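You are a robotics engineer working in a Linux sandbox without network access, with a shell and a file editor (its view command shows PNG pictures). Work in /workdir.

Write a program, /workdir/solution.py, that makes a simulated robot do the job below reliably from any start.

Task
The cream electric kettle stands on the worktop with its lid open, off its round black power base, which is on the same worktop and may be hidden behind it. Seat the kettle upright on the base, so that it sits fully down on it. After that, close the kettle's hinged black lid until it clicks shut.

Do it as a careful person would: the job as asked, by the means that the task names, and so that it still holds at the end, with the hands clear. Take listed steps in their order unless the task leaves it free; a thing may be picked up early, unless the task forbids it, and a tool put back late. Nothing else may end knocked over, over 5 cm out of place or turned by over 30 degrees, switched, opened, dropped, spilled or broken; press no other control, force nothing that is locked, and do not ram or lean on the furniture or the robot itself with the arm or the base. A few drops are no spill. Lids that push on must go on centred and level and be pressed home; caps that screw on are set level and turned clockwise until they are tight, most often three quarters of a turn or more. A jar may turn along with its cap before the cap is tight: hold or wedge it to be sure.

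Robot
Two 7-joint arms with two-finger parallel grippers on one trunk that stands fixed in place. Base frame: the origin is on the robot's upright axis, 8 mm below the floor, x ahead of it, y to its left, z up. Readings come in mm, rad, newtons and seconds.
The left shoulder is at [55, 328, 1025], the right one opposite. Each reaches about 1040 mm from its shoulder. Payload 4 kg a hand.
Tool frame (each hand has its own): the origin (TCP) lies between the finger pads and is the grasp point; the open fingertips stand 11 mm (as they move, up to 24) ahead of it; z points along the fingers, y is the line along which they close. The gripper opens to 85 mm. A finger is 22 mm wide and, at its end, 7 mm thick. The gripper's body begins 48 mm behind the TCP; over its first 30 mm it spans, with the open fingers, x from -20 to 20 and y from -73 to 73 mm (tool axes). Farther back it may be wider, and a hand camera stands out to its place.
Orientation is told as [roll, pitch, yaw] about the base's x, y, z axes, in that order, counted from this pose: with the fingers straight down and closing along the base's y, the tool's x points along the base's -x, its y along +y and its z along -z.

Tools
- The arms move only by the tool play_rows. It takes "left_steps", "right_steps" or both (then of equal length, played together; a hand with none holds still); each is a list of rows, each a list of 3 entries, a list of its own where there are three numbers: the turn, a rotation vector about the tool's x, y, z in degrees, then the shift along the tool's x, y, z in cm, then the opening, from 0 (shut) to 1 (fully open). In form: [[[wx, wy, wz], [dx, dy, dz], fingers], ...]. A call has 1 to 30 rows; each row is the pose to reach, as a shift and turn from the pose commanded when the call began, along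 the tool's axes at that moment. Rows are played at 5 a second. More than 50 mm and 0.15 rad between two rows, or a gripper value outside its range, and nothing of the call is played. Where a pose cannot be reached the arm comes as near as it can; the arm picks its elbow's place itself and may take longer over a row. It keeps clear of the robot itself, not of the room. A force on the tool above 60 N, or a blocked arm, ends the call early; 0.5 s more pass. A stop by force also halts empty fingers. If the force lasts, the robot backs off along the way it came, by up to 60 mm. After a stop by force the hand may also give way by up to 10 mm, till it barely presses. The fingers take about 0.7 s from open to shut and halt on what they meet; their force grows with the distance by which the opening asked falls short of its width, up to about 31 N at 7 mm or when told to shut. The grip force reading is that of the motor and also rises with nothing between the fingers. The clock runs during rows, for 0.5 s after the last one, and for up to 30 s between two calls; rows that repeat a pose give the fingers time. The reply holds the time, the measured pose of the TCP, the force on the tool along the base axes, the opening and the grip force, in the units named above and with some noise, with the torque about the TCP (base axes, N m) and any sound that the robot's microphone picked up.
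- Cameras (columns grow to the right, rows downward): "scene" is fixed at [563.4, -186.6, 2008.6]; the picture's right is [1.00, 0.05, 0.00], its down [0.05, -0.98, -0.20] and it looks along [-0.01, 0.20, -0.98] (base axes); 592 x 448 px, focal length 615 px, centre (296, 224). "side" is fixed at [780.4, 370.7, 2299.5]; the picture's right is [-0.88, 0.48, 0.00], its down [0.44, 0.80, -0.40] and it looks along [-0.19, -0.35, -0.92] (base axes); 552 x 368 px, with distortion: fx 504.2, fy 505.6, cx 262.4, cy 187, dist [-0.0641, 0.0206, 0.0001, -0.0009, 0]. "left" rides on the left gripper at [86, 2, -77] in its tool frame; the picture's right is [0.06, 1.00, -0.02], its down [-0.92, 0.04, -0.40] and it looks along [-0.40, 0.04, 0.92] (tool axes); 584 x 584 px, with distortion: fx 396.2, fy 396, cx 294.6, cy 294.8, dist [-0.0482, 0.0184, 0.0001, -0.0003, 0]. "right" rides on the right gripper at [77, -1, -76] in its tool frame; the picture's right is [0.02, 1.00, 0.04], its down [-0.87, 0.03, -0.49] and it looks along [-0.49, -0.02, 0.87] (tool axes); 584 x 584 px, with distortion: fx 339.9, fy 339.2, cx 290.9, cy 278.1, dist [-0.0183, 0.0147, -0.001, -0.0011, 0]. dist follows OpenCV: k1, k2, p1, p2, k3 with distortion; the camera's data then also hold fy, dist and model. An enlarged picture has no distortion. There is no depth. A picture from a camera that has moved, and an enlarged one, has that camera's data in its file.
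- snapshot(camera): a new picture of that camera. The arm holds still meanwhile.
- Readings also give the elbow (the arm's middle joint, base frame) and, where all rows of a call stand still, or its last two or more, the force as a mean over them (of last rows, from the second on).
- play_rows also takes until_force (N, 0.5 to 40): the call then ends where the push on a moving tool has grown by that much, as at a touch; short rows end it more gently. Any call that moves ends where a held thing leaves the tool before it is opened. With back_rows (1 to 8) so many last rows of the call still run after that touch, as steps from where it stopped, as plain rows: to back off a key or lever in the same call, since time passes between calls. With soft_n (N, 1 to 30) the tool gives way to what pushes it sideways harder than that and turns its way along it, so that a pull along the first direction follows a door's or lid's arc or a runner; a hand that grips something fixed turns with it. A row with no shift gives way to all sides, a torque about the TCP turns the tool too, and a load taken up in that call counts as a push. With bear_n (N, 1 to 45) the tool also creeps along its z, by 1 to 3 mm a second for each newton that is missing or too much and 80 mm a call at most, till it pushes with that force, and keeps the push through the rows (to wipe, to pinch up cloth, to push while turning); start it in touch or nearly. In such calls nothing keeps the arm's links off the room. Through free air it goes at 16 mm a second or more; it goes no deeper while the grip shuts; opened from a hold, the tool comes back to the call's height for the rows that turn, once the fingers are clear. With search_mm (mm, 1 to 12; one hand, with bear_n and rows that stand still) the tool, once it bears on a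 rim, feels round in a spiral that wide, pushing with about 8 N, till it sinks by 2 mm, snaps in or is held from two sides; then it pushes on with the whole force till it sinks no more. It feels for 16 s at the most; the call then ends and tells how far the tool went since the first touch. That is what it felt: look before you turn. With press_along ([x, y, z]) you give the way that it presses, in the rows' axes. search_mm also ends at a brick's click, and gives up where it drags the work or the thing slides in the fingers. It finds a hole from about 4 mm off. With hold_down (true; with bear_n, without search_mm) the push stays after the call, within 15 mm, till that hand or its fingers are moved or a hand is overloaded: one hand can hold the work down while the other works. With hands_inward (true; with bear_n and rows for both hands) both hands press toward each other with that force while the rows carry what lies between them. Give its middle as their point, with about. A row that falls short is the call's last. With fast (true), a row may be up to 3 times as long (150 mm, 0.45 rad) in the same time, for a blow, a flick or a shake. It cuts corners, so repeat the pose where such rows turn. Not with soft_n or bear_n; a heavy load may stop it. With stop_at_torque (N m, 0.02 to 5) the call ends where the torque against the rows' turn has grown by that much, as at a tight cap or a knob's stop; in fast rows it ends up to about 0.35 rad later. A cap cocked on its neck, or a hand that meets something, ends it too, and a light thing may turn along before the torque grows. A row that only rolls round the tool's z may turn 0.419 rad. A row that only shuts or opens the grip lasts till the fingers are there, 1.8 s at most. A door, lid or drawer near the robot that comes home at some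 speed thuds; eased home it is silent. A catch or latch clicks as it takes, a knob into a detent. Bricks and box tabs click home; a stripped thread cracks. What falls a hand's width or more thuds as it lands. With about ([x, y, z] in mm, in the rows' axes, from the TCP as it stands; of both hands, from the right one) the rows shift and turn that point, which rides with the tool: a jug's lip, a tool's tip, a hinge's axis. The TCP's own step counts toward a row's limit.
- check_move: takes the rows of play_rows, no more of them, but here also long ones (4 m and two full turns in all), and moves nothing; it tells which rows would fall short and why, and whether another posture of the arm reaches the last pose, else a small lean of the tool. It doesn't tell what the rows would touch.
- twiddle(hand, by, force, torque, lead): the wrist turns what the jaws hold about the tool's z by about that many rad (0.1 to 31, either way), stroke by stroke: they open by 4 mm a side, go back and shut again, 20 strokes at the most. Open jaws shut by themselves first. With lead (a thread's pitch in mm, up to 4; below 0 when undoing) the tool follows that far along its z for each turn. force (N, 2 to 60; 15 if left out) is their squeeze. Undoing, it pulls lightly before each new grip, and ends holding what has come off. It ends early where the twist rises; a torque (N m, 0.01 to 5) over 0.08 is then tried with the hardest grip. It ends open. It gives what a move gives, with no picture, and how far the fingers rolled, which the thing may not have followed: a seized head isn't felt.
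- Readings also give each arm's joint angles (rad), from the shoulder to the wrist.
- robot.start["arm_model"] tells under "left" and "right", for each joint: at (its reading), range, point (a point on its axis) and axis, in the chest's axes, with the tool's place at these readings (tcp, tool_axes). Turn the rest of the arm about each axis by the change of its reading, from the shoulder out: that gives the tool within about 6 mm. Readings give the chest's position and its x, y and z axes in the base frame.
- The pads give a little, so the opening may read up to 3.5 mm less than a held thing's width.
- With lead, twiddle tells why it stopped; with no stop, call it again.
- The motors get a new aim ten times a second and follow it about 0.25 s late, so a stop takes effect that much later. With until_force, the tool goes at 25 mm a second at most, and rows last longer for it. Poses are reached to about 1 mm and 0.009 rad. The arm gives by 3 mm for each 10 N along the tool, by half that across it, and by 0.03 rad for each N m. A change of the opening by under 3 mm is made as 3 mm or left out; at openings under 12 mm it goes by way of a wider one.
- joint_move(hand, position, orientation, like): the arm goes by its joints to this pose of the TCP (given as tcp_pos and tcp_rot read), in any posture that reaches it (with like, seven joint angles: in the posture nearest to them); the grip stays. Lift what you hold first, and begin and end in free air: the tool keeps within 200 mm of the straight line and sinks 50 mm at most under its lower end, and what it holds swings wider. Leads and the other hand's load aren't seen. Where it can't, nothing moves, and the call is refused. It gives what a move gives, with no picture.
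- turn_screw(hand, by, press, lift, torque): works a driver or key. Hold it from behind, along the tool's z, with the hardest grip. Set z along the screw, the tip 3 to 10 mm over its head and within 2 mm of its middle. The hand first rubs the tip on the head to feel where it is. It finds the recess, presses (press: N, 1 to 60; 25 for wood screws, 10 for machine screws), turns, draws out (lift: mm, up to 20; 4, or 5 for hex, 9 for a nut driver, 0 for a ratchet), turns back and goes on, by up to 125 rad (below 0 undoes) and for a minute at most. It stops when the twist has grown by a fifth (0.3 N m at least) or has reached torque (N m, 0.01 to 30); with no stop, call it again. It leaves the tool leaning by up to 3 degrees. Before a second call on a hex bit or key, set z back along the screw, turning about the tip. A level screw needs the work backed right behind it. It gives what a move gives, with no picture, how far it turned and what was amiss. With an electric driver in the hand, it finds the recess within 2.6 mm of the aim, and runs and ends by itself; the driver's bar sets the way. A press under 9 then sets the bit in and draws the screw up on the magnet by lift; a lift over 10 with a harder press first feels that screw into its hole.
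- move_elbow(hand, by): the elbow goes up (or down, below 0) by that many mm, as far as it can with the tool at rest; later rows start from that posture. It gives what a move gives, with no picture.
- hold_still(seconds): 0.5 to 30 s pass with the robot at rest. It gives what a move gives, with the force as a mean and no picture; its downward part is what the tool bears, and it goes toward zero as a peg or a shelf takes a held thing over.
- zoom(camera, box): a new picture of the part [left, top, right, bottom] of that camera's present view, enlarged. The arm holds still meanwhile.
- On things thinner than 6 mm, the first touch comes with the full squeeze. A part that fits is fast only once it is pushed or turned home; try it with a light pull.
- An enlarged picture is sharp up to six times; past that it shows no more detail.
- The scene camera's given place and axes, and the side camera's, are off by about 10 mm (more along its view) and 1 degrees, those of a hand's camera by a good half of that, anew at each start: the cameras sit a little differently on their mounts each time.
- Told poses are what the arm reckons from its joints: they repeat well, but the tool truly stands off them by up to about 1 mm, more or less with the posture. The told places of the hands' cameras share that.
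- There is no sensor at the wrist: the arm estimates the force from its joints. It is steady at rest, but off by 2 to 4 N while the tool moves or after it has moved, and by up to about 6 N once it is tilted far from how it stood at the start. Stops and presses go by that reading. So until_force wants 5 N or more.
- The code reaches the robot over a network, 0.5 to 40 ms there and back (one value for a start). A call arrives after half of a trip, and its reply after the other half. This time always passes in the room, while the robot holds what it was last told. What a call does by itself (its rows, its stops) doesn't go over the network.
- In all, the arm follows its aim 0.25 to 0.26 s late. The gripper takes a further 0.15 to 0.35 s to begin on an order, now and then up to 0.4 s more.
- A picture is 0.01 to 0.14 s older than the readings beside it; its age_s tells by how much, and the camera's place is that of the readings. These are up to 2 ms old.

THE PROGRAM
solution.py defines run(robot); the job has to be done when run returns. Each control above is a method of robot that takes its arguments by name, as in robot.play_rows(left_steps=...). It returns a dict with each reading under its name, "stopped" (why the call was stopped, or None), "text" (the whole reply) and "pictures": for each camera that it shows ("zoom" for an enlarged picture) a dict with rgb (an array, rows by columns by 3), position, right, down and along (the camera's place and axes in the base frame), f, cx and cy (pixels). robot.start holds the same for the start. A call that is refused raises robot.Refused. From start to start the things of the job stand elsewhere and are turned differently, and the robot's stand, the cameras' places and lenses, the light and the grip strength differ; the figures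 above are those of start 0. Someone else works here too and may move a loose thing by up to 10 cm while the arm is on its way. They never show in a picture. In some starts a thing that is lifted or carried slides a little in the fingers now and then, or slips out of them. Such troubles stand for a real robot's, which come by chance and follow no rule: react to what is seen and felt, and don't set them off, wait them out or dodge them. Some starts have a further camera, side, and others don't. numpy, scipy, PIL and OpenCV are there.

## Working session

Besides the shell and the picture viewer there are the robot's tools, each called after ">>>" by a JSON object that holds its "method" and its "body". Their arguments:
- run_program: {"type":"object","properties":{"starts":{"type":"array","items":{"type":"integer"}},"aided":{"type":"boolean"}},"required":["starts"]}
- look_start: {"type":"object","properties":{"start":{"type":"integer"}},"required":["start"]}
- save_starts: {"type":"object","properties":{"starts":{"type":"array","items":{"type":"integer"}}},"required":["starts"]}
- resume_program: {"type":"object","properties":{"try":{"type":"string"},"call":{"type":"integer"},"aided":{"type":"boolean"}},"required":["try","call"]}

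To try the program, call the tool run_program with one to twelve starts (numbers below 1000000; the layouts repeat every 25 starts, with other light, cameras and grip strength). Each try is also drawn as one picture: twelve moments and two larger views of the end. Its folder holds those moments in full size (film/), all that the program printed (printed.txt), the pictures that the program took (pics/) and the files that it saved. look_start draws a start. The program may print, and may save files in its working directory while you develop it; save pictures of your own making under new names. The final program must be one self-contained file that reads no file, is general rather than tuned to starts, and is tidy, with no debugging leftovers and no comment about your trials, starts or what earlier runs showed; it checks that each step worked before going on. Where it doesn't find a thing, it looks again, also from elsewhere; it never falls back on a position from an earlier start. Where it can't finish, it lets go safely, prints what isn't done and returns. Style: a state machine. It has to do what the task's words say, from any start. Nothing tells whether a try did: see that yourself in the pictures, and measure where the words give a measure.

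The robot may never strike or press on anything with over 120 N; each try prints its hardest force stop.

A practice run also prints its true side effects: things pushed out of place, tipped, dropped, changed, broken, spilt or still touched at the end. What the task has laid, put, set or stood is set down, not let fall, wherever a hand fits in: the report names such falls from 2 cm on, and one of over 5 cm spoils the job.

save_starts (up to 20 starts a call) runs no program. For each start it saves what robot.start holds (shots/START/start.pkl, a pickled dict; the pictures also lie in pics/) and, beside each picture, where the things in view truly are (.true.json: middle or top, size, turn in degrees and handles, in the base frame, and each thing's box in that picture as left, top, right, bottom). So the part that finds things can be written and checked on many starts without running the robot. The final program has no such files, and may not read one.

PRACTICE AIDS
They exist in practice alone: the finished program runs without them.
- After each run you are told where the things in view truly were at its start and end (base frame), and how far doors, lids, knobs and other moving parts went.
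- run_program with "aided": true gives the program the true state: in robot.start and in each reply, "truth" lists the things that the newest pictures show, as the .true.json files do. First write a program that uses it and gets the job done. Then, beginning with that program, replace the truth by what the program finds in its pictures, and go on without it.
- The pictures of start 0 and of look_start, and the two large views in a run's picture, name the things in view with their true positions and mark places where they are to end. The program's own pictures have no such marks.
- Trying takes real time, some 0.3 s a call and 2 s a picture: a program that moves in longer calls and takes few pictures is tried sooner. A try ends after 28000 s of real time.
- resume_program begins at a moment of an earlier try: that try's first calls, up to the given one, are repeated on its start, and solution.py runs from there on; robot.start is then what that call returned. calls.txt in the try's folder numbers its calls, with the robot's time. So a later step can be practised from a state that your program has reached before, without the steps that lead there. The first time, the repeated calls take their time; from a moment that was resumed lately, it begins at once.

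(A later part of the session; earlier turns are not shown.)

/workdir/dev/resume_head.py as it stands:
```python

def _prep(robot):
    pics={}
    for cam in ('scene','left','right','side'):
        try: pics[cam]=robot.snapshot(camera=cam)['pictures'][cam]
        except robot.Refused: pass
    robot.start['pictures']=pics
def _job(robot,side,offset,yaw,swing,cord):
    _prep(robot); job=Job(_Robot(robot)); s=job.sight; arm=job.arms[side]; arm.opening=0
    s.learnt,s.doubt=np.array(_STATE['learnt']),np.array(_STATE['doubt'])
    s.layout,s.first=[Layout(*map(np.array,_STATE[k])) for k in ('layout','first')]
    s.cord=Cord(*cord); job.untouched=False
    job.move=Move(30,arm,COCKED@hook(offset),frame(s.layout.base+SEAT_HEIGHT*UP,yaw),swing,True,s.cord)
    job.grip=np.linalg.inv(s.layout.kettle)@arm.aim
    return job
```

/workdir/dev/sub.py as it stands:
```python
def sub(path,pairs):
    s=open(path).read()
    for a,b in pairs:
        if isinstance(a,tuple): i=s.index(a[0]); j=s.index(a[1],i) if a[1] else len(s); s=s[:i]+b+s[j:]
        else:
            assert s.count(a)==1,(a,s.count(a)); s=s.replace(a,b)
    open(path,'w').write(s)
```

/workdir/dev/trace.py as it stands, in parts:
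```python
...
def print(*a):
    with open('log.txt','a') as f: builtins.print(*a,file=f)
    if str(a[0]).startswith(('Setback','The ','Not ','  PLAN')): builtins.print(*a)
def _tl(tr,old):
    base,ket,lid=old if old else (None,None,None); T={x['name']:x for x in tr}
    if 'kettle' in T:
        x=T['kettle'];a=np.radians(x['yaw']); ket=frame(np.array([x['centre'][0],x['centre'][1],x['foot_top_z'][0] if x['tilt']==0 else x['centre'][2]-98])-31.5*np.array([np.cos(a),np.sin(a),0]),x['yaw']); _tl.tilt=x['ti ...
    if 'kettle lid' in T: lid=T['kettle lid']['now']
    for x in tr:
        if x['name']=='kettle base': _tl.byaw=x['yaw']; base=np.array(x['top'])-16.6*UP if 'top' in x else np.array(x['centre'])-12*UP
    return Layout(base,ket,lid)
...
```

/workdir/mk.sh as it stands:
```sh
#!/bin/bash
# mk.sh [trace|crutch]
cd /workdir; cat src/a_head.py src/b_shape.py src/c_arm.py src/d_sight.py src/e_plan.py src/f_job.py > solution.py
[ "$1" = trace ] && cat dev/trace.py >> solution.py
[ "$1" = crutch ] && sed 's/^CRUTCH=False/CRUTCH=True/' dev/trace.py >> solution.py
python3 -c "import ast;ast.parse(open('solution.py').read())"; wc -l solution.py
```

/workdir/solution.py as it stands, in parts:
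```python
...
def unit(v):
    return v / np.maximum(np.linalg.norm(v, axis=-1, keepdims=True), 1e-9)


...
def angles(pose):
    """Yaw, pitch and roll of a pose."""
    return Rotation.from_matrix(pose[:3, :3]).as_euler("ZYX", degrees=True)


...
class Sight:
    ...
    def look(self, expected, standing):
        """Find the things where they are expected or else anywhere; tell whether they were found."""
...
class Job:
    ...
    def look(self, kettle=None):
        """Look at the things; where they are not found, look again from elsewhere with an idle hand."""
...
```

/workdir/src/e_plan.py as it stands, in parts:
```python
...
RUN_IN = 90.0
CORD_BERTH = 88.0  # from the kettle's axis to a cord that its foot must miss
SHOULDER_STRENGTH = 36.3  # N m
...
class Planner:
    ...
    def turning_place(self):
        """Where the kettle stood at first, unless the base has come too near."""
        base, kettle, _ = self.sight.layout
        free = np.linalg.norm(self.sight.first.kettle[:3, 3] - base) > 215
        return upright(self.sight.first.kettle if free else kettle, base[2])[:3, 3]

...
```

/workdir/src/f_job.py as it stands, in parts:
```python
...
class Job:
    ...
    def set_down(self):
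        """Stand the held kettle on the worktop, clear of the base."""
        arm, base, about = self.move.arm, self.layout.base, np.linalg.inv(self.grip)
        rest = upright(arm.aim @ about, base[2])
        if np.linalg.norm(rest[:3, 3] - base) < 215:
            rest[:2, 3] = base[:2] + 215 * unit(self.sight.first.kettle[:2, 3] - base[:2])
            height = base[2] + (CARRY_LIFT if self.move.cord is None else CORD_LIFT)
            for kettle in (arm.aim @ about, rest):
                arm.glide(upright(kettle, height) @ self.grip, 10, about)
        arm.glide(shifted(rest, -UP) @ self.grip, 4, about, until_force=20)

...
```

```bash
cd /workdir && python3 - <<'E'
exec(open('dev/sub.py').read())
sub('src/f_job.py',[("base) < 215:","base) < BASE_BERTH:"),("base[:2] + 215 * unit(","base[:2] + BASE_BERTH * unit(")])
sub('src/e_plan.py',[("base) > 215\n","base) > BASE_BERTH\n"),
("CORD_BERTH = 88.0 ","BASE_BERTH = 225.0  # from the kettle's axis to the base's, so that its switch misses the rim\nCORD_BERTH = 88.0 ")])
import random; random.seed(20270104); print([random.randrange(1000,1000000) for _ in range(36)])
E
./mk.sh; grep -n "215\|open(\|pickle\|truth" solution.py
```

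```text
[729876, 78964, 585385, 494111, 215265, 813443, 375139, 77319, 608238, 762454, 411101, 807378, 913381, 458388, 428667, 99775, 991320, 142313, 238903, 749474, 514029, 88343, 936004, 772748, 739228, 441820, 247658, 783652, 664513, 940933, 75710, 1969, 936922, 519632, 207038, 689223]
1281 solution.py
```

>>> {"method": "run_program", "body": {"starts": [729876,78964,585385,494111,215265,813443,375139,77319,608238,762454,411101,807378]}}

```text
start 729876: the program ran to its end; ended at 255 s after 170 calls; force stops 0; side effects: none; picture: runs/041_start729876/film.png
truly, at the start (base frame, mm): kettle middle [575.0, -102.0, 1016.0], turned -10.0 degrees; kettle base top [828.0, -154.0, 935.0], turned -7.0 degrees; kettle lid middle [597.0, -105.0, 1174.0], turned to 82.0 degrees (shut 0.0, open 82.0); kettle switch middle [581.0, -201.0, 940.0], turned to 0.0 degrees (shut 0.0, open 14.0); towel warmer door middle [610.0, -541.0, 1117.0], turned to 0.0 degrees (shut 0.0, open 110.0); sponge middle [577.0, 108.0, 934.0]
truly, at the end (base frame, mm): kettle middle [821.0, -124.0, 1032.0], turned 106.0 degrees; kettle base top [828.0, -154.0, 935.0], turned -7.0 degrees; kettle lid middle [828.0, -151.0, 1133.0], turned to -0.0 degrees (shut 0.0, open 82.0); towel warmer door middle [610.0, -541.0, 1117.0], turned to 0.0 degrees (shut 0.0, open 110.0); sponge middle [577.0, 108.0, 934.0]; dish cloth middle [766.0, -559.0, 1259.0], its own corners [[649.0, -408.0, 1259.0], [616.0, -666.0, 1259.0], [876.0, -703.0, 1259.0], [909.0, -445.0, 1261.0]], 100% lying open
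truly, parts that move: kettle lid turns from 0 (shut) to 82 (open) degrees: 82 at the start, -0 to 82 on the way, -0 at the end; kettle switch turns from 0 (shut) to 14 (open) degrees: 0 at the start, 0 to 0 on the way, 0 at the end; towel warmer door turns from 0 (shut) to 110 (open) degrees: 0 at the start, 0 to 0 on the way, 0 at the end; top right counter drawer slides from 0 (shut) to 475 (open) mm: 0 at the start, 0 to 0 on the way, 0 at the end; soap dispenser pump slides from 0 (shut) to 13 (open) mm: -0 at the start, -0 to -0 on the way, -0 at the end
The kettle is seated on its base.
The lid is shut.

start 78964: the program ran to its end; ended at 335 s after 226 calls; force stops 0; side effects: none; picture: runs/041_start78964/film.png
truly, at the start (base frame, mm): kettle middle [630.0, -50.0, 999.0], turned 2.0 degrees; kettle base top [942.0, -93.0, 918.0], turned 76.0 degrees; kettle lid middle [652.0, -49.0, 1157.0], turned to 82.0 degrees (shut 0.0, open 82.0); towel warmer door middle [629.0, -465.0, 1100.0], turned to 0.0 degrees (shut 0.0, open 110.0); kettle switch middle [658.0, -146.0, 923.0], turned to -0.0 degrees (shut 0.0, open 14.0); sponge middle [538.0, 133.0, 917.0]; dish cloth middle [785.0, -481.0, 1242.0], its own corners [[666.0, -332.0, 1242.0], [636.0, -591.0, 1243.0], [897.0, -624.0, 1242.0], [927.0, -365.0, 1244.0]], 100% lying open; top right counter drawer middle [645.0, -494.0, 779.0], slid to 0.0 (shut 0.0, open 475.0)
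truly, at the end (base frame, mm): kettle middle [925.0, -66.0, 1015.0], turned 124.0 degrees; kettle base top [942.0, -93.0, 918.0], turned 76.0 degrees; kettle lid middle [940.0, -90.0, 1116.0], turned to -0.0 degrees (shut 0.0, open 82.0); towel warmer door middle [629.0, -465.0, 1100.0], turned to 0.0 degrees (shut 0.0, open 110.0); sponge middle [538.0, 133.0, 917.0]; dish cloth middle [785.0, -481.0, 1242.0], its own corners [[666.0, -332.0, 1242.0], [636.0, -591.0, 1243.0], [897.0, -624.0, 1242.0], [927.0, -365.0, 1244.0]], 100% lying open
truly, parts that move: kettle lid turns from 0 (shut) to 82 (open) degrees: 82 at the start, -0 to 82 on the way, -0 at the end; towel warmer door turns from 0 (shut) to 110 (open) degrees: 0 at the start, 0 to 0 on the way, 0 at the end; kettle switch turns from 0 (shut) to 14 (open) degrees: -0 at the start, -0 to -0 on the way, 0 at the end; top right counter drawer slides from 0 (shut) to 475 (open) mm: 0 at the start, 0 to 0 on the way, 0 at the end; soap dispenser pump slides from 0 (shut) to 12 (open) mm: -0 at the start, -0 to -0 on the way, -0 at the end
The kettle is seated on its base.
The lid is shut.

start 585385: the program ran to its end; ended at 237 s after 157 calls; force stops 0; side effects: none; picture: runs/041_start585385/film.png
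truly, at the start (base frame, mm): kettle middle [618.0, -2.0, 1004.0], turned 176.0 degrees; kettle base top [871.0, -14.0, 923.0], turned -1.0 degrees; kettle lid middle [596.0, 0.0, 1162.0], turned to 82.0 degrees (shut 0.0, open 82.0); towel warmer door middle [694.0, -421.0, 1105.0], turned to 0.0 degrees (shut 0.0, open 110.0); sponge middle [645.0, 214.0, 922.0]; kettle switch middle [602.0, 96.0, 928.0], turned to 0.0 degrees (shut 0.0, open 14.0)
truly, at the end (base frame, mm): kettle middle [840.0, -22.0, 1020.0], turned -165.0 degrees; kettle base top [871.0, -14.0, 923.0], turned -1.0 degrees; kettle lid middle [867.0, -16.0, 1121.0], turned to -0.0 degrees (shut 0.0, open 82.0); towel warmer door middle [694.0, -421.0, 1105.0], turned to 0.0 degrees (shut 0.0, open 110.0); sponge middle [645.0, 214.0, 922.0]; dish cloth middle [851.0, -423.0, 1247.0], its own corners [[719.0, -286.0, 1247.0], [713.0, -546.0, 1248.0], [975.0, -555.0, 1247.0], [981.0, -295.0, 1249.0]], 100% lying open
truly, parts that move: kettle lid turns from 0 (shut) to 82 (open) degrees: 82 at the start, -0 to 82 on the way, -0 at the end; towel warmer door turns from 0 (shut) to 110 (open) degrees: 0 at the start, 0 to 0 on the way, 0 at the end; kettle switch turns from 0 (shut) to 14 (open) degrees: 0 at the start, 0 to 0 on the way, 0 at the end; soap dispenser pump slides from 0 (shut) to 12 (open) mm: -0 at the start, -0 to -0 on the way, -0 at the end
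The kettle is seated on its base.
The lid is shut.

start 494111: the program ran to its end; ended at 244 s after 157 calls; force stops 0; side effects: none; picture: runs/041_start494111/film.png
truly, at the start (base frame, mm): kettle middle [574.0, 3.0, 1011.0], turned -151.0 degrees; kettle base top [853.0, -27.0, 929.0], turned -2.0 degrees; kettle lid middle [555.0, -8.0, 1169.0], turned to 82.0 degrees (shut 0.0, open 82.0); towel warmer door middle [669.0, -431.0, 1112.0], turned to 0.0 degrees (shut 0.0, open 110.0); sponge middle [566.0, 188.0, 929.0]; towel warmer switch middle [665.0, -580.0, 947.0], turned to -7.0 degrees (shut -7.0, open 7.0); kettle switch middle [507.0, 76.0, 935.0], turned to 0.0 degrees (shut 0.0, open 14.0); dish cloth middle [825.0, -436.0, 1253.0], its own corners [[696.0, -296.0, 1254.0], [684.0, -556.0, 1254.0], [947.0, -570.0, 1254.0], [958.0, -311.0, 1256.0]], 100% lying open; top right counter drawer middle [686.0, -459.0, 791.0], slid to 0.0 (shut 0.0, open 475.0)
truly, at the end (base frame, mm): kettle middle [828.0, -43.0, 1027.0], turned -147.0 degrees; kettle base top [853.0, -27.0, 929.0], turned -2.0 degrees; kettle lid middle [852.0, -28.0, 1127.0], turned to -0.0 degrees (shut 0.0, open 82.0); towel warmer door middle [669.0, -431.0, 1112.0], turned to 0.0 degrees (shut 0.0, open 110.0); sponge middle [566.0, 188.0, 929.0]; dish cloth middle [825.0, -436.0, 1253.0], its own corners [[696.0, -296.0, 1254.0], [684.0, -556.0, 1254.0], [947.0, -570.0, 1254.0], [958.0, -311.0, 1256.0]], 100% lying open
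truly, parts that move: kettle lid turns from 0 (shut) to 82 (open) degrees: 82 at the start, -0 to 82 on the way, -0 at the end; towel warmer door turns from 0 (shut) to 110 (open) degrees: 0 at the start, 0 to 0 on the way, 0 at the end; towel warmer switch turns from -7 (shut) to 7 (open) degrees: -7 at the start, -7 to -7 on the way, -7 at the end; kettle switch turns from 0 (shut) to 14 (open) degrees: 0 at the start, 0 to 0 on the way, 0 at the end; top right counter drawer slides from 0 (shut) to 475 (open) mm: 0 at the start, 0 to 0 on the way, 0 at the end; soap dispenser pump slides from 0 (shut) to 12 (open) mm: -0 at the start, -0 to -0 on the way, -0 at the end
The kettle is seated on its base.
The lid is shut.

start 215265: the program ran to its end; ended at 433 s after 248 calls; force stops 0; side effects: none; picture: runs/041_start215265/film.png
truly, at the start (base frame, mm): kettle middle [684.0, 9.0, 1003.0], turned 13.0 degrees; kettle base top [896.0, -47.0, 922.0], turned 179.0 degrees; kettle lid middle [705.0, 14.0, 1162.0], turned to 82.0 degrees (shut 0.0, open 82.0); towel warmer door middle [685.0, -426.0, 1104.0], turned to 0.0 degrees (shut 0.0, open 110.0); sponge middle [652.0, 196.0, 922.0]
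truly, at the end (base frame, mm): kettle middle [641.0, 23.0, 1003.0], turned 124.0 degrees; kettle base top [882.0, -15.0, 922.0], turned 166.0 degrees; kettle lid middle [656.0, -1.0, 1107.0], turned to 2.9 degrees (shut 0.0, open 82.0); towel warmer door middle [685.0, -426.0, 1104.0], turned to 0.0 degrees (shut 0.0, open 110.0); sponge middle [652.0, 196.0, 922.0]; dish cloth middle [841.0, -436.0, 1246.0], its own corners [[717.0, -291.0, 1247.0], [697.0, -551.0, 1247.0], [958.0, -575.0, 1246.0], [979.0, -315.0, 1248.0]], 100% lying open
truly, parts that move: kettle lid turns from 0 (shut) to 82 (open) degrees: 82 at the start, 2.9 to 82 on the way, 2.9 at the end; towel warmer door turns from 0 (shut) to 110 (open) degrees: 0 at the start, 0 to 0 on the way, 0 at the end; kettle switch turns from 0 (shut) to 14 (open) degrees: -0 at the start, -0 to -0 on the way, 0 at the end; soap dispenser pump slides from 0 (shut) to 12 (open) mm: -0 at the start, -0 to -0 on the way, -0 at the end
Setback in clear_cord: the cord lies across the seat and does not give way
Not done: the kettle is not seated on its base.
Not done: the lid has not clicked shut.

start 813443: the program ran to its end; ended at 341 s after 227 calls; force stops 0; side effects: none; picture: runs/041_start813443/film.png
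truly, at the start (base frame, mm): kettle middle [658.0, 0.0, 1013.0], turned -3.0 degrees; kettle base top [898.0, -24.0, 931.0], turned 154.0 degrees; kettle lid middle [680.0, 0.0, 1171.0], turned to 82.0 degrees (shut 0.0, open 82.0); towel warmer door middle [672.0, -436.0, 1114.0], turned to 0.0 degrees (shut 0.0, open 110.0); sponge middle [651.0, 209.0, 931.0]; kettle switch middle [678.0, -97.0, 937.0], turned to -0.0 degrees (shut 0.0, open 14.0)
truly, at the end (base frame, mm): kettle middle [876.0, 0.0, 1029.0], turned 133.0 degrees; kettle base top [898.0, -24.0, 931.0], turned 154.0 degrees; kettle lid middle [895.0, -21.0, 1129.0], turned to -0.0 degrees (shut 0.0, open 82.0); towel warmer door middle [672.0, -436.0, 1114.0], turned to 0.0 degrees (shut 0.0, open 110.0); sponge middle [651.0, 209.0, 931.0]; dish cloth middle [828.0, -443.0, 1255.0], its own corners [[701.0, -301.0, 1256.0], [685.0, -561.0, 1256.0], [948.0, -580.0, 1256.0], [963.0, -320.0, 1258.0]], 100% lying open
truly, parts that move: kettle lid turns from 0 (shut) to 82 (open) degrees: 82 at the start, -0 to 82 on the way, -0 at the end; towel warmer door turns from 0 (shut) to 110 (open) degrees: 0 at the start, 0 to 0 on the way, 0 at the end; kettle switch turns from 0 (shut) to 14 (open) degrees: -0 at the start, -0 to -0 on the way, -0 at the end; soap dispenser pump slides from 0 (shut) to 14 (open) mm: -0 at the start, -0 to -0 on the way, -0 at the end
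The kettle is seated on its base.
The lid is shut.

start 375139: the program ran to its end; ended at 345 s after 203 calls; force stops 0; side effects: none; picture: runs/041_start375139/film.png
truly, at the start (base frame, mm): kettle middle [630.0, -50.0, 999.0], turned 2.0 degrees; kettle base top [942.0, -93.0, 918.0], turned 76.0 degrees; kettle lid middle [652.0, -49.0, 1157.0], turned to 82.0 degrees (shut 0.0, open 82.0); towel warmer door middle [629.0, -465.0, 1100.0], turned to 0.0 degrees (shut 0.0, open 110.0); kettle switch middle [658.0, -146.0, 923.0], turned to -0.0 degrees (shut 0.0, open 14.0); sponge middle [538.0, 133.0, 917.0]; dish cloth middle [785.0, -481.0, 1242.0], its own corners [[666.0, -332.0, 1242.0], [636.0, -591.0, 1243.0], [897.0, -624.0, 1242.0], [927.0, -365.0, 1244.0]], 100% lying open; towel warmer switch middle [615.0, -614.0, 935.0], turned to -7.0 degrees (shut -7.0, open 7.0); top right counter drawer middle [645.0, -494.0, 779.0], slid to 0.0 (shut 0.0, open 475.0)
truly, at the end (base frame, mm): kettle middle [921.0, -69.0, 1015.0], turned 132.0 degrees; kettle lid middle [940.0, -90.0, 1116.0], turned to -0.0 degrees (shut 0.0, open 82.0); towel warmer door middle [629.0, -465.0, 1100.0], turned to 0.0 degrees (shut 0.0, open 110.0); sponge middle [538.0, 133.0, 917.0]; dish cloth middle [785.0, -481.0, 1242.0], its own corners [[666.0, -332.0, 1242.0], [636.0, -591.0, 1243.0], [897.0, -624.0, 1242.0], [927.0, -365.0, 1244.0]], 100% lying open
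truly, parts that move: kettle lid turns from 0 (shut) to 82 (open) degrees: 82 at the start, -0 to 82 on the way, -0 at the end; towel warmer door turns from 0 (shut) to 110 (open) degrees: 0 at the start, 0 to 0 on the way, 0 at the end; kettle switch turns from 0 (shut) to 14 (open) degrees: -0 at the start, -0 to -0 on the way, 0 at the end; towel warmer switch turns from -7 (shut) to 7 (open) degrees: -7 at the start, -7 to -7 on the way, -7 at the end; top right counter drawer slides from 0 (shut) to 475 (open) mm: 0 at the start, 0 to 0 on the way, 0 at the end; tap spout turns from 0 (shut) to 60 (open) degrees: 0 at the start, 0 to 0 on the way, 0 at the end; soap dispenser pump slides from 0 (shut) to 12 (open) mm: -0 at the start, -0 to -0 on the way, -0 at the end
The kettle is seated on its base.
The lid is shut.

start 77319: the program ran to its end; ended at 236 s after 156 calls; force stops 0; side effects: none; picture: runs/041_start77319/film.png
truly, at the start (base frame, mm): kettle middle [586.0, 73.0, 1000.0], turned 10.0 degrees; kettle base top [831.0, 103.0, 919.0], turned 6.0 degrees; kettle lid middle [607.0, 77.0, 1159.0], turned to 82.0 degrees (shut 0.0, open 82.0); towel warmer door middle [700.0, -321.0, 1102.0], turned to 0.0 degrees (shut 0.0, open 110.0); sponge middle [584.0, 294.0, 919.0]; towel warmer switch middle [716.0, -470.0, 937.0], turned to -7.0 degrees (shut -7.0, open 7.0); dish cloth middle [856.0, -306.0, 1243.0], its own corners [[710.0, -184.0, 1244.0], [732.0, -443.0, 1244.0], [994.0, -424.0, 1244.0], [972.0, -165.0, 1245.0]], 100% lying open; kettle switch middle [626.0, -18.0, 925.0], turned to 0.0 degrees (shut 0.0, open 14.0); top right counter drawer middle [722.0, -347.0, 781.0], slid to 0.0 (shut 0.0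, open 475.0)
truly, at the end (base frame, mm): kettle middle [807.0, 122.0, 1016.0], turned 141.0 degrees; kettle base top [831.0, 103.0, 919.0], turned 6.0 degrees; kettle lid middle [828.0, 105.0, 1117.0], turned to -0.0 degrees (shut 0.0, open 82.0); towel warmer door middle [700.0, -321.0, 1102.0], turned to 0.0 degrees (shut 0.0, open 110.0); sponge middle [584.0, 294.0, 919.0]; dish cloth middle [856.0, -306.0, 1243.0], its own corners [[710.0, -184.0, 1244.0], [732.0, -443.0, 1244.0], [994.0, -424.0, 1244.0], [972.0, -165.0, 1245.0]], 100% lying open
truly, parts that move: kettle lid turns from 0 (shut) to 82 (open) degrees: 82 at the start, -0 to 82 on the way, -0 at the end; towel warmer door turns from 0 (shut) to 110 (open) degrees: 0 at the start, 0 to 0 on the way, 0 at the end; towel warmer switch turns from -7 (shut) to 7 (open) degrees: -7 at the start, -7 to -7 on the way, -7 at the end; kettle switch turns from 0 (shut) to 14 (open) degrees: 0 at the start, 0 to 0 on the way, 0 at the end; top right counter drawer slides from 0 (shut) to 475 (open) mm: 0 at the start, 0 to 0 on the way, 0 at the end; soap dispenser pump slides from 0 (shut) to 13 (open) mm: -0 at the start, -0 to -0 on the way, -0 at the end
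The kettle is seated on its base.
The lid is shut.

start 608238: the program ran to its end; ended at 861 s after 456 calls; force stops 0; side effects: none; picture: runs/041_start608238/film.png
truly, at the start (base frame, mm): kettle middle [651.0, 84.0, 1017.0], turned 1.0 degrees; kettle base top [891.0, 67.0, 936.0], turned -172.0 degrees; kettle lid middle [673.0, 85.0, 1176.0], turned to 82.0 degrees (shut 0.0, open 82.0); towel warmer door middle [694.0, -361.0, 1118.0], turned to 0.0 degrees (shut 0.0, open 110.0); sponge middle [523.0, 265.0, 936.0]; dish cloth middle [850.0, -354.0, 1260.0], its own corners [[710.0, -224.0, 1261.0], [719.0, -484.0, 1261.0], [981.0, -479.0, 1260.0], [973.0, -219.0, 1262.0]], 100% lying open; top right counter drawer middle [713.0, -387.0, 797.0], slid to 0.0 (shut 0.0, open 475.0); kettle switch middle [677.0, -12.0, 941.0], turned to -0.0 degrees (shut 0.0, open 14.0)
truly, at the end (base frame, mm): kettle middle [637.0, 110.0, 1017.0], turned 132.0 degrees; kettle base top [881.0, 87.0, 936.0], turned 178.0 degrees; kettle lid middle [655.0, 88.0, 1121.0], turned to 2.9 degrees (shut 0.0, open 82.0); towel warmer door middle [694.0, -361.0, 1118.0], turned to 0.0 degrees (shut 0.0, open 110.0); sponge middle [523.0, 265.0, 936.0]; dish cloth middle [850.0, -354.0, 1260.0], its own corners [[710.0, -224.0, 1261.0], [719.0, -484.0, 1261.0], [981.0, -479.0, 1260.0], [973.0, -219.0, 1262.0]], 100% lying open; kettle switch middle [692.0, 192.0, 941.0], turned to 0.0 degrees (shut 0.0, open 14.0)
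truly, parts that move: kettle lid turns from 0 (shut) to 82 (open) degrees: 82 at the start, 2.9 to 82 on the way, 2.9 at the end; towel warmer door turns from 0 (shut) to 110 (open) degrees: 0 at the start, 0 to 0 on the way, 0 at the end; top right counter drawer slides from 0 (shut) to 475 (open) mm: 0 at the start, 0 to 0 on the way, 0 at the end; kettle switch turns from 0 (shut) to 14 (open) degrees: -0 at the start, -0 to -0 on the way, 0 at the end; soap dispenser pump slides from 0 (shut) to 13 (open) mm: -0 at the start, -0 to -0 on the way, -0 at the end; tap lever turns from 0 (shut) to 40 (open) degrees: 0 at the start, 0 to 0 on the way, 0 at the end; tap spout turns from 0 (shut) to 60 (open) degrees: 0 at the start, 0 to 0 on the way, 0 at the end
Setback in carry: the kettle slid too far in the hand
Setback in carry: kettle or base was not found
Setback in clear_cord: the cord lies across the seat and does not give way
Not done: the kettle is not seated on its base.
Not done: the lid has not clicked shut.

start 762454: the program ran to its end; ended at 231 s after 160 calls; force stops 0; side effects: none; picture: runs/041_start762454/film.png
truly, at the start (base frame, mm): kettle middle [581.0, 1.0, 1001.0], turned -165.0 degrees; kettle base top [846.0, -22.0, 919.0], turned 1.0 degrees; kettle lid middle [560.0, -6.0, 1159.0], turned to 82.0 degrees (shut 0.0, open 82.0); sponge middle [541.0, 171.0, 919.0]; towel warmer door middle [680.0, -434.0, 1102.0], turned to 0.0 degrees (shut 0.0, open 110.0); kettle switch middle [533.0, 88.0, 925.0], turned to 0.0 degrees (shut 0.0, open 14.0)
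truly, at the end (base frame, mm): kettle middle [815.0, -30.0, 1017.0], turned -165.0 degrees; kettle base top [846.0, -22.0, 919.0], turned 1.0 degrees; kettle lid middle [843.0, -23.0, 1118.0], turned to -0.0 degrees (shut 0.0, open 82.0); towel warmer door middle [680.0, -434.0, 1102.0], turned to 0.0 degrees (shut 0.0, open 110.0); sponge middle [541.0, 171.0, 919.0]; dish cloth middle [837.0, -432.0, 1244.0], its own corners [[701.0, -298.0, 1244.0], [701.0, -558.0, 1244.0], [964.0, -561.0, 1244.0], [964.0, -301.0, 1246.0]], 100% lying open
truly, parts that move: kettle lid turns from 0 (shut) to 82 (open) degrees: 82 at the start, -0 to 82 on the way, -0 at the end; towel warmer door turns from 0 (shut) to 110 (open) degrees: 0 at the start, 0 to 0 on the way, 0 at the end; kettle switch turns from 0 (shut) to 14 (open) degrees: 0 at the start, 0 to 0 on the way, 0 at the end; soap dispenser pump slides from 0 (shut) to 13 (open) mm: -0 at the start, -0 to -0 on the way, -0 at the end
The kettle is seated on its base.
The lid is shut.

start 411101: the program ran to its end; ended at 251 s after 170 calls; force stops 0; side effects: none; picture: runs/041_start411101/film.png
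truly, at the start (base frame, mm): kettle middle [575.0, -102.0, 1016.0], turned -10.0 degrees; kettle base top [828.0, -154.0, 935.0], turned -7.0 degrees; kettle lid middle [597.0, -105.0, 1174.0], turned to 82.0 degrees (shut 0.0, open 82.0); kettle switch middle [581.0, -201.0, 940.0], turned to 0.0 degrees (shut 0.0, open 14.0); towel warmer door middle [610.0, -541.0, 1117.0], turned to 0.0 degrees (shut 0.0, open 110.0); sponge middle [577.0, 108.0, 934.0]
truly, at the end (base frame, mm): kettle middle [820.0, -124.0, 1032.0], turned 105.0 degrees; kettle base top [828.0, -154.0, 935.0], turned -7.0 degrees; kettle lid middle [826.0, -151.0, 1133.0], turned to -0.0 degrees (shut 0.0, open 82.0); towel warmer door middle [610.0, -541.0, 1117.0], turned to 0.0 degrees (shut 0.0, open 110.0); sponge middle [577.0, 108.0, 934.0]; dish cloth middle [766.0, -559.0, 1259.0], its own corners [[649.0, -408.0, 1259.0], [616.0, -666.0, 1259.0], [876.0, -703.0, 1259.0], [909.0, -445.0, 1261.0]], 100% lying open
truly, parts that move: kettle lid turns from 0 (shut) to 82 (open) degrees: 82 at the start, -0 to 82 on the way, -0 at the end; kettle switch turns from 0 (shut) to 14 (open) degrees: 0 at the start, 0 to 0 on the way, 0 at the end; towel warmer door turns from 0 (shut) to 110 (open) degrees: 0 at the start, 0 to 0 on the way, 0 at the end; top right counter drawer slides from 0 (shut) to 475 (open) mm: 0 at the start, 0 to 0 on the way, 0 at the end; soap dispenser pump slides from 0 (shut) to 13 (open) mm: -0 at the start, -0 to -0 on the way, -0 at the end
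The kettle is seated on its base.
The lid is shut.

start 807378: the program ran to its end; ended at 334 s after 201 calls; force stops 0; side effects: none; picture: runs/041_start807378/film.png
truly, at the start (base frame, mm): kettle middle [672.0, -66.0, 998.0], turned -5.0 degrees; kettle base top [978.0, -108.0, 917.0], turned 71.0 degrees; kettle lid middle [693.0, -67.0, 1157.0], turned to 82.0 degrees (shut 0.0, open 82.0); towel warmer door middle [658.0, -477.0, 1099.0], turned to 0.0 degrees (shut 0.0, open 110.0); sponge middle [622.0, 172.0, 917.0]; kettle switch middle [687.0, -164.0, 922.0], turned to -0.0 degrees (shut 0.0, open 14.0); towel warmer switch middle [642.0, -625.0, 934.0], turned to -7.0 degrees (shut -7.0, open 7.0)
truly, at the end (base frame, mm): kettle middle [964.0, -81.0, 1014.0], turned 124.0 degrees; kettle lid middle [979.0, -105.0, 1115.0], turned to -0.0 degrees (shut 0.0, open 82.0); towel warmer door middle [658.0, -477.0, 1099.0], turned to 0.0 degrees (shut 0.0, open 110.0); sponge middle [622.0, 172.0, 917.0]; dish cloth middle [814.0, -495.0, 1241.0], its own corners [[696.0, -344.0, 1242.0], [664.0, -603.0, 1242.0], [924.0, -639.0, 1241.0], [957.0, -381.0, 1243.0]], 100% lying open
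truly, parts that move: kettle lid turns from 0 (shut) to 82 (open) degrees: 82 at the start, -0 to 82 on the way, -0 at the end; towel warmer door turns from 0 (shut) to 110 (open) degrees: 0 at the start, 0 to 0 on the way, 0 at the end; kettle switch turns from 0 (shut) to 14 (open) degrees: -0 at the start, -0 to -0 on the way, 0 at the end; towel warmer switch turns from -7 (shut) to 7 (open) degrees: -7 at the start, -7 to -7 on the way, -7 at the end; soap dispenser pump slides from 0 (shut) to 13 (open) mm: -0 at the start, -0 to -0 on the way, -0 at the end
The kettle is seated on its base.
The lid is shut.
```

View /workdir/runs/041_start608238/film.png

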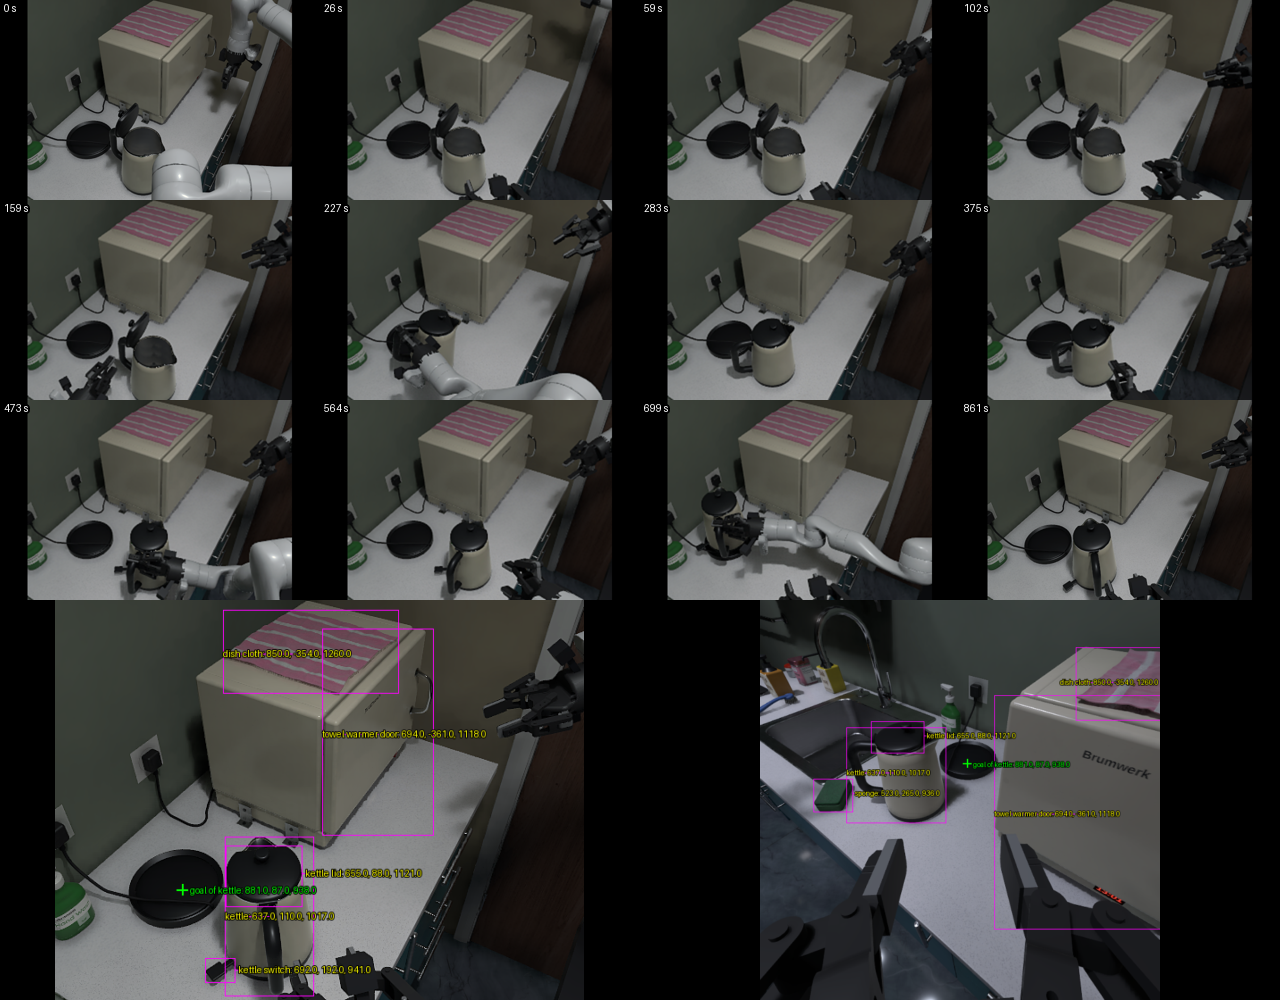

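```bash
cd /workdir && cp solution.py dev/solution_041.py; python3 - <<'E'
import itertools
L=[l.split() for l in open('runs/041_start608238/calls.txt')]
out=[]
for k,g in itertools.groupby(L,key=lambda l:l[3]):
    g=list(g); out.append('%s@%d:%s%d'%(g[0][0],float(g[0][1]),k[0],len(g)))
print(' '.join(out))
E
./mk.sh trace
```

```text
1@1:p1 2@5:j3 5@15:p2 7@18:j4 11@29:z4 15@39:j6 21@50:z4 25@53:j10 35@102:z4 39@106:p1 40@121:j8 48@150:z4 52@154:j1 53@154:z4 57@157:p1 58@159:j1 59@159:z4 63@162:p1 64@162:z4 68@165:p1 69@165:z4 73@168:p4 77@173:z4 81@175:p1 82@175:z4 86@179:p1 87@179:z4 91@183:p1 92@183:z4 96@186:p1 97@186:z8 105@207:j1 106@207:z8 114@226:j3 117@232:z4 121@235:p7 128@254:z4 132@256:j7 139@268:z4 143@271:j6 149@282:z4 153@286:j10 163@335:z4 167@339:p1 168@354:j5 173@376:z4 177@379:j1 178@379:z4 182@383:p1 183@383:z4 187@387:p1 188@387:z4 192@390:p4 196@396:z4 200@398:p1 201@399:z4 205@403:p1 206@403:z4 210@407:p1 211@407:z8 219@425:j1 220@425:z8 228@442:j3 231@448:z8 239@464:p7 246@482:z8 254@493:j10 264@522:z4 268@526:j6 274@537:z4 278@541:j10 288@589:z4 292@594:p1 293@609:j6 299@631:z4 303@635:j1 304@635:z4 308@639:j1 309@639:z4 313@643:p1 314@643:z4 318@646:p1 319@646:z4 323@649:p4 327@655:z4 331@658:p1 332@658:z4 336@662:p1 337@662:z4 341@665:p1 342@665:z4 346@669:p1 347@669:z4 351@672:j5 356@681:p1 357@681:z4 361@684:p1 362@684:z4 366@687:p1 367@687:z4 371@690:p1 372@690:z4 376@693:p1 377@693:z4 381@696:p1 382@696:z4 386@699:p1 387@699:z4 391@702:p1 392@702:z4 396@705:p1 397@705:z4 401@710:p1 402@710:z4 406@713:p7 413@734:z4 417@737:j6 423@752:z4 427@755:j6 433@766:z4 437@770:j10 447@819:z4 451@835:j6
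1349 solution.py
```

>>> {"method": "run_program", "body": {"starts": [608238], "aided": true}}

```text
start 608238: the program ran to its end; ended at 262 s after 180 calls; force stops 0; side effects: none; picture: runs/042_start608238/film.png
truly, at the start (base frame, mm): kettle middle [651.0, 84.0, 1017.0], turned 1.0 degrees; kettle base top [891.0, 67.0, 936.0], turned -172.0 degrees; kettle lid middle [673.0, 85.0, 1176.0], turned to 82.0 degrees (shut 0.0, open 82.0); towel warmer door middle [694.0, -361.0, 1118.0], turned to 0.0 degrees (shut 0.0, open 110.0); sponge middle [523.0, 265.0, 936.0]; dish cloth middle [850.0, -354.0, 1260.0], its own corners [[710.0, -224.0, 1261.0], [719.0, -484.0, 1261.0], [981.0, -479.0, 1260.0], [973.0, -219.0, 1262.0]], 100% lying open; top right counter drawer middle [713.0, -387.0, 797.0], slid to 0.0 (shut 0.0, open 475.0); kettle switch middle [677.0, -12.0, 941.0], turned to -0.0 degrees (shut 0.0, open 14.0)
truly, at the end (base frame, mm): kettle middle [887.0, 99.0, 1033.0], turned 105.0 degrees; kettle base top [891.0, 71.0, 936.0], turned -175.0 degrees; kettle lid middle [894.0, 72.0, 1134.0], turned to -0.0 degrees (shut 0.0, open 82.0); towel warmer door middle [694.0, -361.0, 1118.0], turned to 0.0 degrees (shut 0.0, open 110.0); sponge middle [523.0, 265.0, 936.0]; dish cloth middle [850.0, -354.0, 1260.0], its own corners [[710.0, -224.0, 1261.0], [719.0, -484.0, 1261.0], [981.0, -479.0, 1260.0], [973.0, -219.0, 1262.0]], 100% lying open
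truly, parts that move: kettle lid turns from 0 (shut) to 82 (open) degrees: 82 at the start, -0 to 82 on the way, -0 at the end; towel warmer door turns from 0 (shut) to 110 (open) degrees: 0 at the start, 0 to 0 on the way, 0 at the end; top right counter drawer slides from 0 (shut) to 475 (open) mm: 0 at the start, 0 to 0 on the way, 0 at the end; kettle switch turns from 0 (shut) to 14 (open) degrees: -0 at the start, -0 to -0 on the way, 0 at the end; soap dispenser pump slides from 0 (shut) to 13 (open) mm: -0 at the start, -0 to -0 on the way, -0 at the end; tap lever turns from 0 (shut) to 40 (open) degrees: 0 at the start, 0 to 0 on the way, 0 at the end; tap spout turns from 0 (shut) to 60 (open) degrees: 0 at the start, 0 to 0 on the way, 0 at the end
  PLAN cord 120 45 0.52
  PLAN 24.7 left offset 94 from [619.7  85.3 919.2] 1 to [891.5  68.9 935.4] 105 swing 30 1.8s
The kettle is seated on its base.
The lid is shut.
```

```bash
cd /workdir && cat dev/mkstate.py; export OMP_NUM_THREADS=1; python3 dev/mkstate.py 042_start608238 6 > dev/state608.py; wc dev/state608.py; cat > dev/exp8.py <<'E'

def run(robot):
    job=_job(robot,0,94,105,30,(120,45,.5)); s=job.sight
    r=robot.snapshot(camera='right'); T=_tl(r['truth'],tuple(s.layout))
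    print('The truth',T.base,T.kettle[:3,3],angles(T.kettle),T.lid,_tl.tilt)
    print('The look',s.look(T,False),s.quality)
E
./mk.sh trace; cat dev/state608.py dev/resume_head.py dev/exp8.py >> solution.py; python3 -c "import ast;ast.parse(open('solution.py').read())"
```

```text
# mkstate.py RUN N : replay looks 0..N, print a literal of the sight's state
import sys
exec(open('/workdir/dev/off.py').read())
S,files=open_run(sys.argv[1])
for i,f in enumerate(files[:int(sys.argv[2])+1]):
    d=pickle.load(open(f,'rb')); k=iter(range(len(d['rec'])))
    S.views=lambda region: mkviews(S,d,min(next(k,9),len(d['rec'])-1),())
    E=d['expected'] and S.layout and Layout(*d['expected'])._replace(base=S.layout.base)
    assert S.look(E,d['standing'])
l=lambda L:[np.asarray(x).tolist() for x in L]
print('\n_STATE=',repr(dict(learnt=S.learnt.tolist(),doubt=S.doubt.tolist(),layout=l(S.layout),first=l(S.first))))
    2   695 15387 dev/state608.py
1349 solution.py
```

>>> {"method": "resume_program", "body": {"try": "041_start608238", "call": 96, "aided": true}}

```text
start 608238: the program ran to its end; ended at 187 s after 9 calls; force stops 0; side effects: kettle is still touched; picture: runs/043_start608238/film.png
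truly, at the start (base frame, mm): kettle middle [651.0, 84.0, 1017.0], turned 1.0 degrees; kettle base top [891.0, 67.0, 936.0], turned -172.0 degrees; kettle lid middle [673.0, 85.0, 1176.0], turned to 82.0 degrees (shut 0.0, open 82.0); towel warmer door middle [694.0, -361.0, 1118.0], turned to 0.0 degrees (shut 0.0, open 110.0); sponge middle [523.0, 265.0, 936.0]; dish cloth middle [850.0, -354.0, 1260.0], its own corners [[710.0, -224.0, 1261.0], [719.0, -484.0, 1261.0], [981.0, -479.0, 1260.0], [973.0, -219.0, 1262.0]], 100% lying open; top right counter drawer middle [713.0, -387.0, 797.0], slid to 0.0 (shut 0.0, open 475.0); kettle switch middle [677.0, -12.0, 941.0], turned to -0.0 degrees (shut 0.0, open 14.0)
truly, at the end (base frame, mm): kettle middle [750.0, 121.0, 1046.0], turned 51.0 degrees; kettle base top [891.0, 67.0, 936.0], turned -172.0 degrees; kettle lid middle [722.0, 81.0, 1141.0], turned to 2.9 degrees (shut 0.0, open 82.0); kettle switch middle [848.0, 92.0, 973.0], turned to -0.0 degrees (shut 0.0, open 14.0); kettle base cord middle [914.0, 129.0, 974.0]; soap dispenser pump middle [988.0, 261.0, 1081.0], slid to -0.0 (shut 0.0, open 13.0); kettle base middle [891.0, 67.0, 931.0], turned 98.0 degrees; soap dispenser middle [987.0, 251.0, 990.0], turned -95.0 degrees; kettle base plug middle [1059.0, 188.0, 1069.0], turned -87.0 degrees; towel warmer door middle [694.0, -361.0, 1118.0], turned to 0.0 degrees (shut 0.0, open 110.0); sponge middle [523.0, 265.0, 936.0]; towel warmer plug middle [1070.0, -62.0, 1069.0], turned -87.0 degrees; towel warmer cord middle [1016.0, -90.0, 948.0]; dish cloth middle [850.0, -354.0, 1260.0], its own corners [[710.0, -224.0, 1261.0], [719.0, -484.0, 1261.0], [981.0, -479.0, 1260.0], [973.0, -219.0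, 1262.0]], 100% lying open
truly, parts that move: kettle lid turns from 0 (shut) to 82 (open) degrees: 82 at the start, 2.9 to 82 on the way, 2.9 at the end; towel warmer door turns from 0 (shut) to 110 (open) degrees: 0 at the start, 0 to 0 on the way, 0 at the end; top right counter drawer slides from 0 (shut) to 475 (open) mm: 0 at the start, 0 to 0 on the way, 0 at the end; kettle switch turns from 0 (shut) to 14 (open) degrees: -0 at the start, -0 to -0 on the way, -0 at the end; soap dispenser pump slides from 0 (shut) to 13 (open) mm: -0 at the start, -0 to -0 on the way, -0 at the end
The truth [891.  67. 919.] [730.2  96.5 948. ] [51.  0.  0.] 2.9 12
The look True [(265, 302), (206, 282), (124, 152)]
```

>>> {"method": "resume_program", "body": {"try": "041_start608238", "call": 210, "aided": true}}

```text
start 608238: the program ran to its end; ended at 406 s after 9 calls; force stops 0; side effects: kettle is still touched; picture: runs/044_start608238/film.png
truly, at the start (base frame, mm): kettle middle [651.0, 84.0, 1017.0], turned 1.0 degrees; kettle base top [891.0, 67.0, 936.0], turned -172.0 degrees; kettle lid middle [673.0, 85.0, 1176.0], turned to 82.0 degrees (shut 0.0, open 82.0); towel warmer door middle [694.0, -361.0, 1118.0], turned to 0.0 degrees (shut 0.0, open 110.0); sponge middle [523.0, 265.0, 936.0]; dish cloth middle [850.0, -354.0, 1260.0], its own corners [[710.0, -224.0, 1261.0], [719.0, -484.0, 1261.0], [981.0, -479.0, 1260.0], [973.0, -219.0, 1262.0]], 100% lying open; top right counter drawer middle [713.0, -387.0, 797.0], slid to 0.0 (shut 0.0, open 475.0); kettle switch middle [677.0, -12.0, 941.0], turned to -0.0 degrees (shut 0.0, open 14.0)
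truly, at the end (base frame, mm): kettle middle [818.0, 82.0, 1055.0], turned 133.0 degrees; kettle lid middle [827.0, 59.0, 1159.0], turned to 2.9 degrees (shut 0.0, open 82.0); kettle switch middle [878.0, 167.0, 985.0], turned to 0.0 degrees (shut 0.0, open 14.0); kettle base cord middle [919.0, 129.0, 967.0]; kettle base middle [891.0, 67.0, 931.0], turned 98.0 degrees; soap dispenser pump middle [988.0, 261.0, 1081.0], slid to -0.0 (shut 0.0, open 13.0); kettle base plug middle [1059.0, 188.0, 1069.0], turned -87.0 degrees; soap dispenser middle [987.0, 251.0, 990.0], turned -95.0 degrees; towel warmer door middle [694.0, -361.0, 1118.0], turned to 0.0 degrees (shut 0.0, open 110.0); sponge middle [523.0, 265.0, 936.0]; towel warmer plug middle [1070.0, -62.0, 1069.0], turned -87.0 degrees; towel warmer cord middle [1016.0, -90.0, 948.0]; dish cloth middle [850.0, -354.0, 1260.0], its own corners [[710.0, -224.0, 1261.0], [719.0, -484.0, 1261.0], [981.0, -479.0, 1260.0], [973.0, -219.0, 1262.0]], 100% lying open
truly, parts that move: kettle lid turns from 0 (shut) to 82 (open) degrees: 82 at the start, 2.9 to 82 on the way, 2.9 at the end; towel warmer door turns from 0 (shut) to 110 (open) degrees: 0 at the start, 0 to 0 on the way, 0 at the end; top right counter drawer slides from 0 (shut) to 475 (open) mm: 0 at the start, 0 to 0 on the way, 0 at the end; kettle switch turns from 0 (shut) to 14 (open) degrees: -0 at the start, -0 to 0.3 on the way, 0 at the end; soap dispenser pump slides from 0 (shut) to 13 (open) mm: -0 at the start, -0 to -0 on the way, -0 at the end; tap lever turns from 0 (shut) to 40 (open) degrees: 0 at the start, 0 to 0 on the way, 0 at the end; tap spout turns from 0 (shut) to 60 (open) degrees: 0 at the start, 0 to 0 on the way, 0 at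 the end
The truth [891.  67. 919.] [839.5  59.  957. ] [133.   0.   0.] 2.9 5
The look True [(148, 185), (295, 388), (134, 172)]
```

```bash
cd /workdir && cut -c1-250 runs/043_start608238/log.txt runs/044_start608238/log.txt; cat dev/off.py dev/t_show.py
```

```text
The truth [891.  67. 919.] [730.2  96.5 948. ] [51.  0.  0.] 2.9 12
  look 0 True x1 [(265, 302), (206, 282), (124, 152)] 1.0s ERR base [0.3 1.8 0.7] ket [10.7 20.5 -2.7] yaw -0.1 lean 12.3/12 lid 1.9/2.9 byaw 98.0 [891.  67.] off [-150.5   48.3   25.5]
The look True [(265, 302), (206, 282), (124, 152)]
The truth [891.  67. 919.] [839.5  59.  957. ] [133.   0.   0.] 2.9 5
  look 0 True x1 [(148, 185), (295, 388), (134, 172)] 1.1s ERR base [0.8 2.2 0.3] ket [9.1 4.3 3.3] yaw 0.4 lean 5.5/5 lid 2.6/2.9 byaw 98.0 [891.  67.] off [-43.2  -5.9  41. ]
The look True [(148, 185), (295, 388), (134, 172)]
import pickle,types,json,glob,time,sys,warnings
for n in ('a_head','b_shape','c_arm','d_sight'): exec(compile(open('/workdir/src/%s.py'%n).read(),'/workdir/src/%s.py'%n,'exec'))
np.set_printoptions(precision=1,suppress=True,linewidth=200)
def truth_layout(tr,old=None):
    base,ket,lid=old if old else (None,None,None)
    for x in tr:
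        if x['name']=='kettle':
            a=np.radians(x['yaw']); ket=frame(np.array([x['centre'][0],x['centre'][1],x['foot_top_z'][0]])-31.5*np.array([np.cos(a),np.sin(a),0]),x['yaw'])
        if x['name']=='kettle lid': lid=x['now']
        if x['name']=='kettle base' and 'top' in x: base=np.array(x['top'])-16.6*UP
    return Layout(base,ket,lid)
def draw(S,last=None,out='/workdir/pics/m.png',s=1.5,cols=2):
    views,matches,layout=last or S.last; ims=[]; C=S.shapes.placed(layout)
    for v,(line,edge,found) in zip(views,matches):
        im=cv2.cvtColor(np.uint8(np.clip(v.light*220,0,255)),cv2.COLOR_GRAY2BGR); im=cv2.resize(im,None,fx=s,fy=s,interpolation=cv2.INTER_CUBIC)
        m=cv2.resize(v.clear,im.shape[1::-1],interpolation=0)==0; im[m,0]=np.minimum(im[m,0].astype(int)+50,255)
        at,far=v.project(spots(line,C)); miss=np.abs(np.sum((at-edge)*line.normal,1)*far/v.focal)
        for p,f,e,d in zip(at,found,miss,line.dark):
            c=((0,255,0) if d else (255,255,0)) if f and e<1.5 else ((0,0,255) if d else (255,0,255))
            cv2.circle(im,tuple(int(x) for x in np.rint((p+.5)*s-.5)),1,c,-1)
        ims.append(im)
    w=max(i.shape[1] for i in ims);h=max(i.shape[0] for i in ims); cols=min(cols,len(ims))
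    W=np.zeros((h*((len(ims)+cols-1)//cols),w*cols,3),'uint8')
    for i,m in enumerate(ims): W[h*(i//cols):h*(i//cols)+m.shape[0],w*(i%cols):w*(i%cols)+m.shape[1]]=m
    cv2.imwrite(out,W)
def errs(L,T):
    return 'base %s ket %s yaw %.1f lean %.1f lid %.1f'%(L.base-T.base,L.kettle[:3,3]-T.kettle[:3,3],wrap(angles(L.kettle)[0]-angles(T.kettle)[0]),lean(L.kettle),L.lid-T.lid)
def open_run(run):
    R=types.SimpleNamespace(start=pickle.load(open(f'/workdir/runs/{run}/start.pkl','rb')))
    return Sight(R,[Arm(R,s) for s in('left','right')]),sorted(glob.glob(f'/workdir/runs/{run}/look*.pkl'))
def mkviews(S,d,k=0,skip=()):
    r=d['rec'][k]
    return [View(c,p,S.error(S.learnt,c),d['balls'],r['middle']) for c,p,_ in r['shots'] if c not in skip]
exec(open('/workdir/dev/off.py').read())
_m=Sight.match
ims=[]
for arg in sys.argv[1:]:
    run,n=arg.split(':'); n=int(n)
    S,files=open_run(run)
    for i in sorted(set([0,1,2,max(n-1,0),n])):
        d=pickle.load(open(files[i],'rb')); k=iter(range(len(d['rec'])))
        S.views=lambda region: mkviews(S,d,min(next(k,9),len(d['rec'])-1))
        if i<n: S.look(d['expected'] and Layout(*d['expected']),d['standing'])
    V=mkviews(S,d); E=Layout(*d['expected']); f=S.fit(V,S.jiggle(V,E),d['standing'])
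    draw(S,(V,[S.match(v,f.layout,3) for v in V],f.layout),s=0.68,cols=4); ims.append(cv2.imread('/workdir/pics/m.png'))
w=max(i.shape[1] for i in ims)
cv2.imwrite('/workdir/pics/m.png',np.vstack([np.pad(i,((0,0),(0,w-i.shape[1]),(0,0))) for i in ims]))
```

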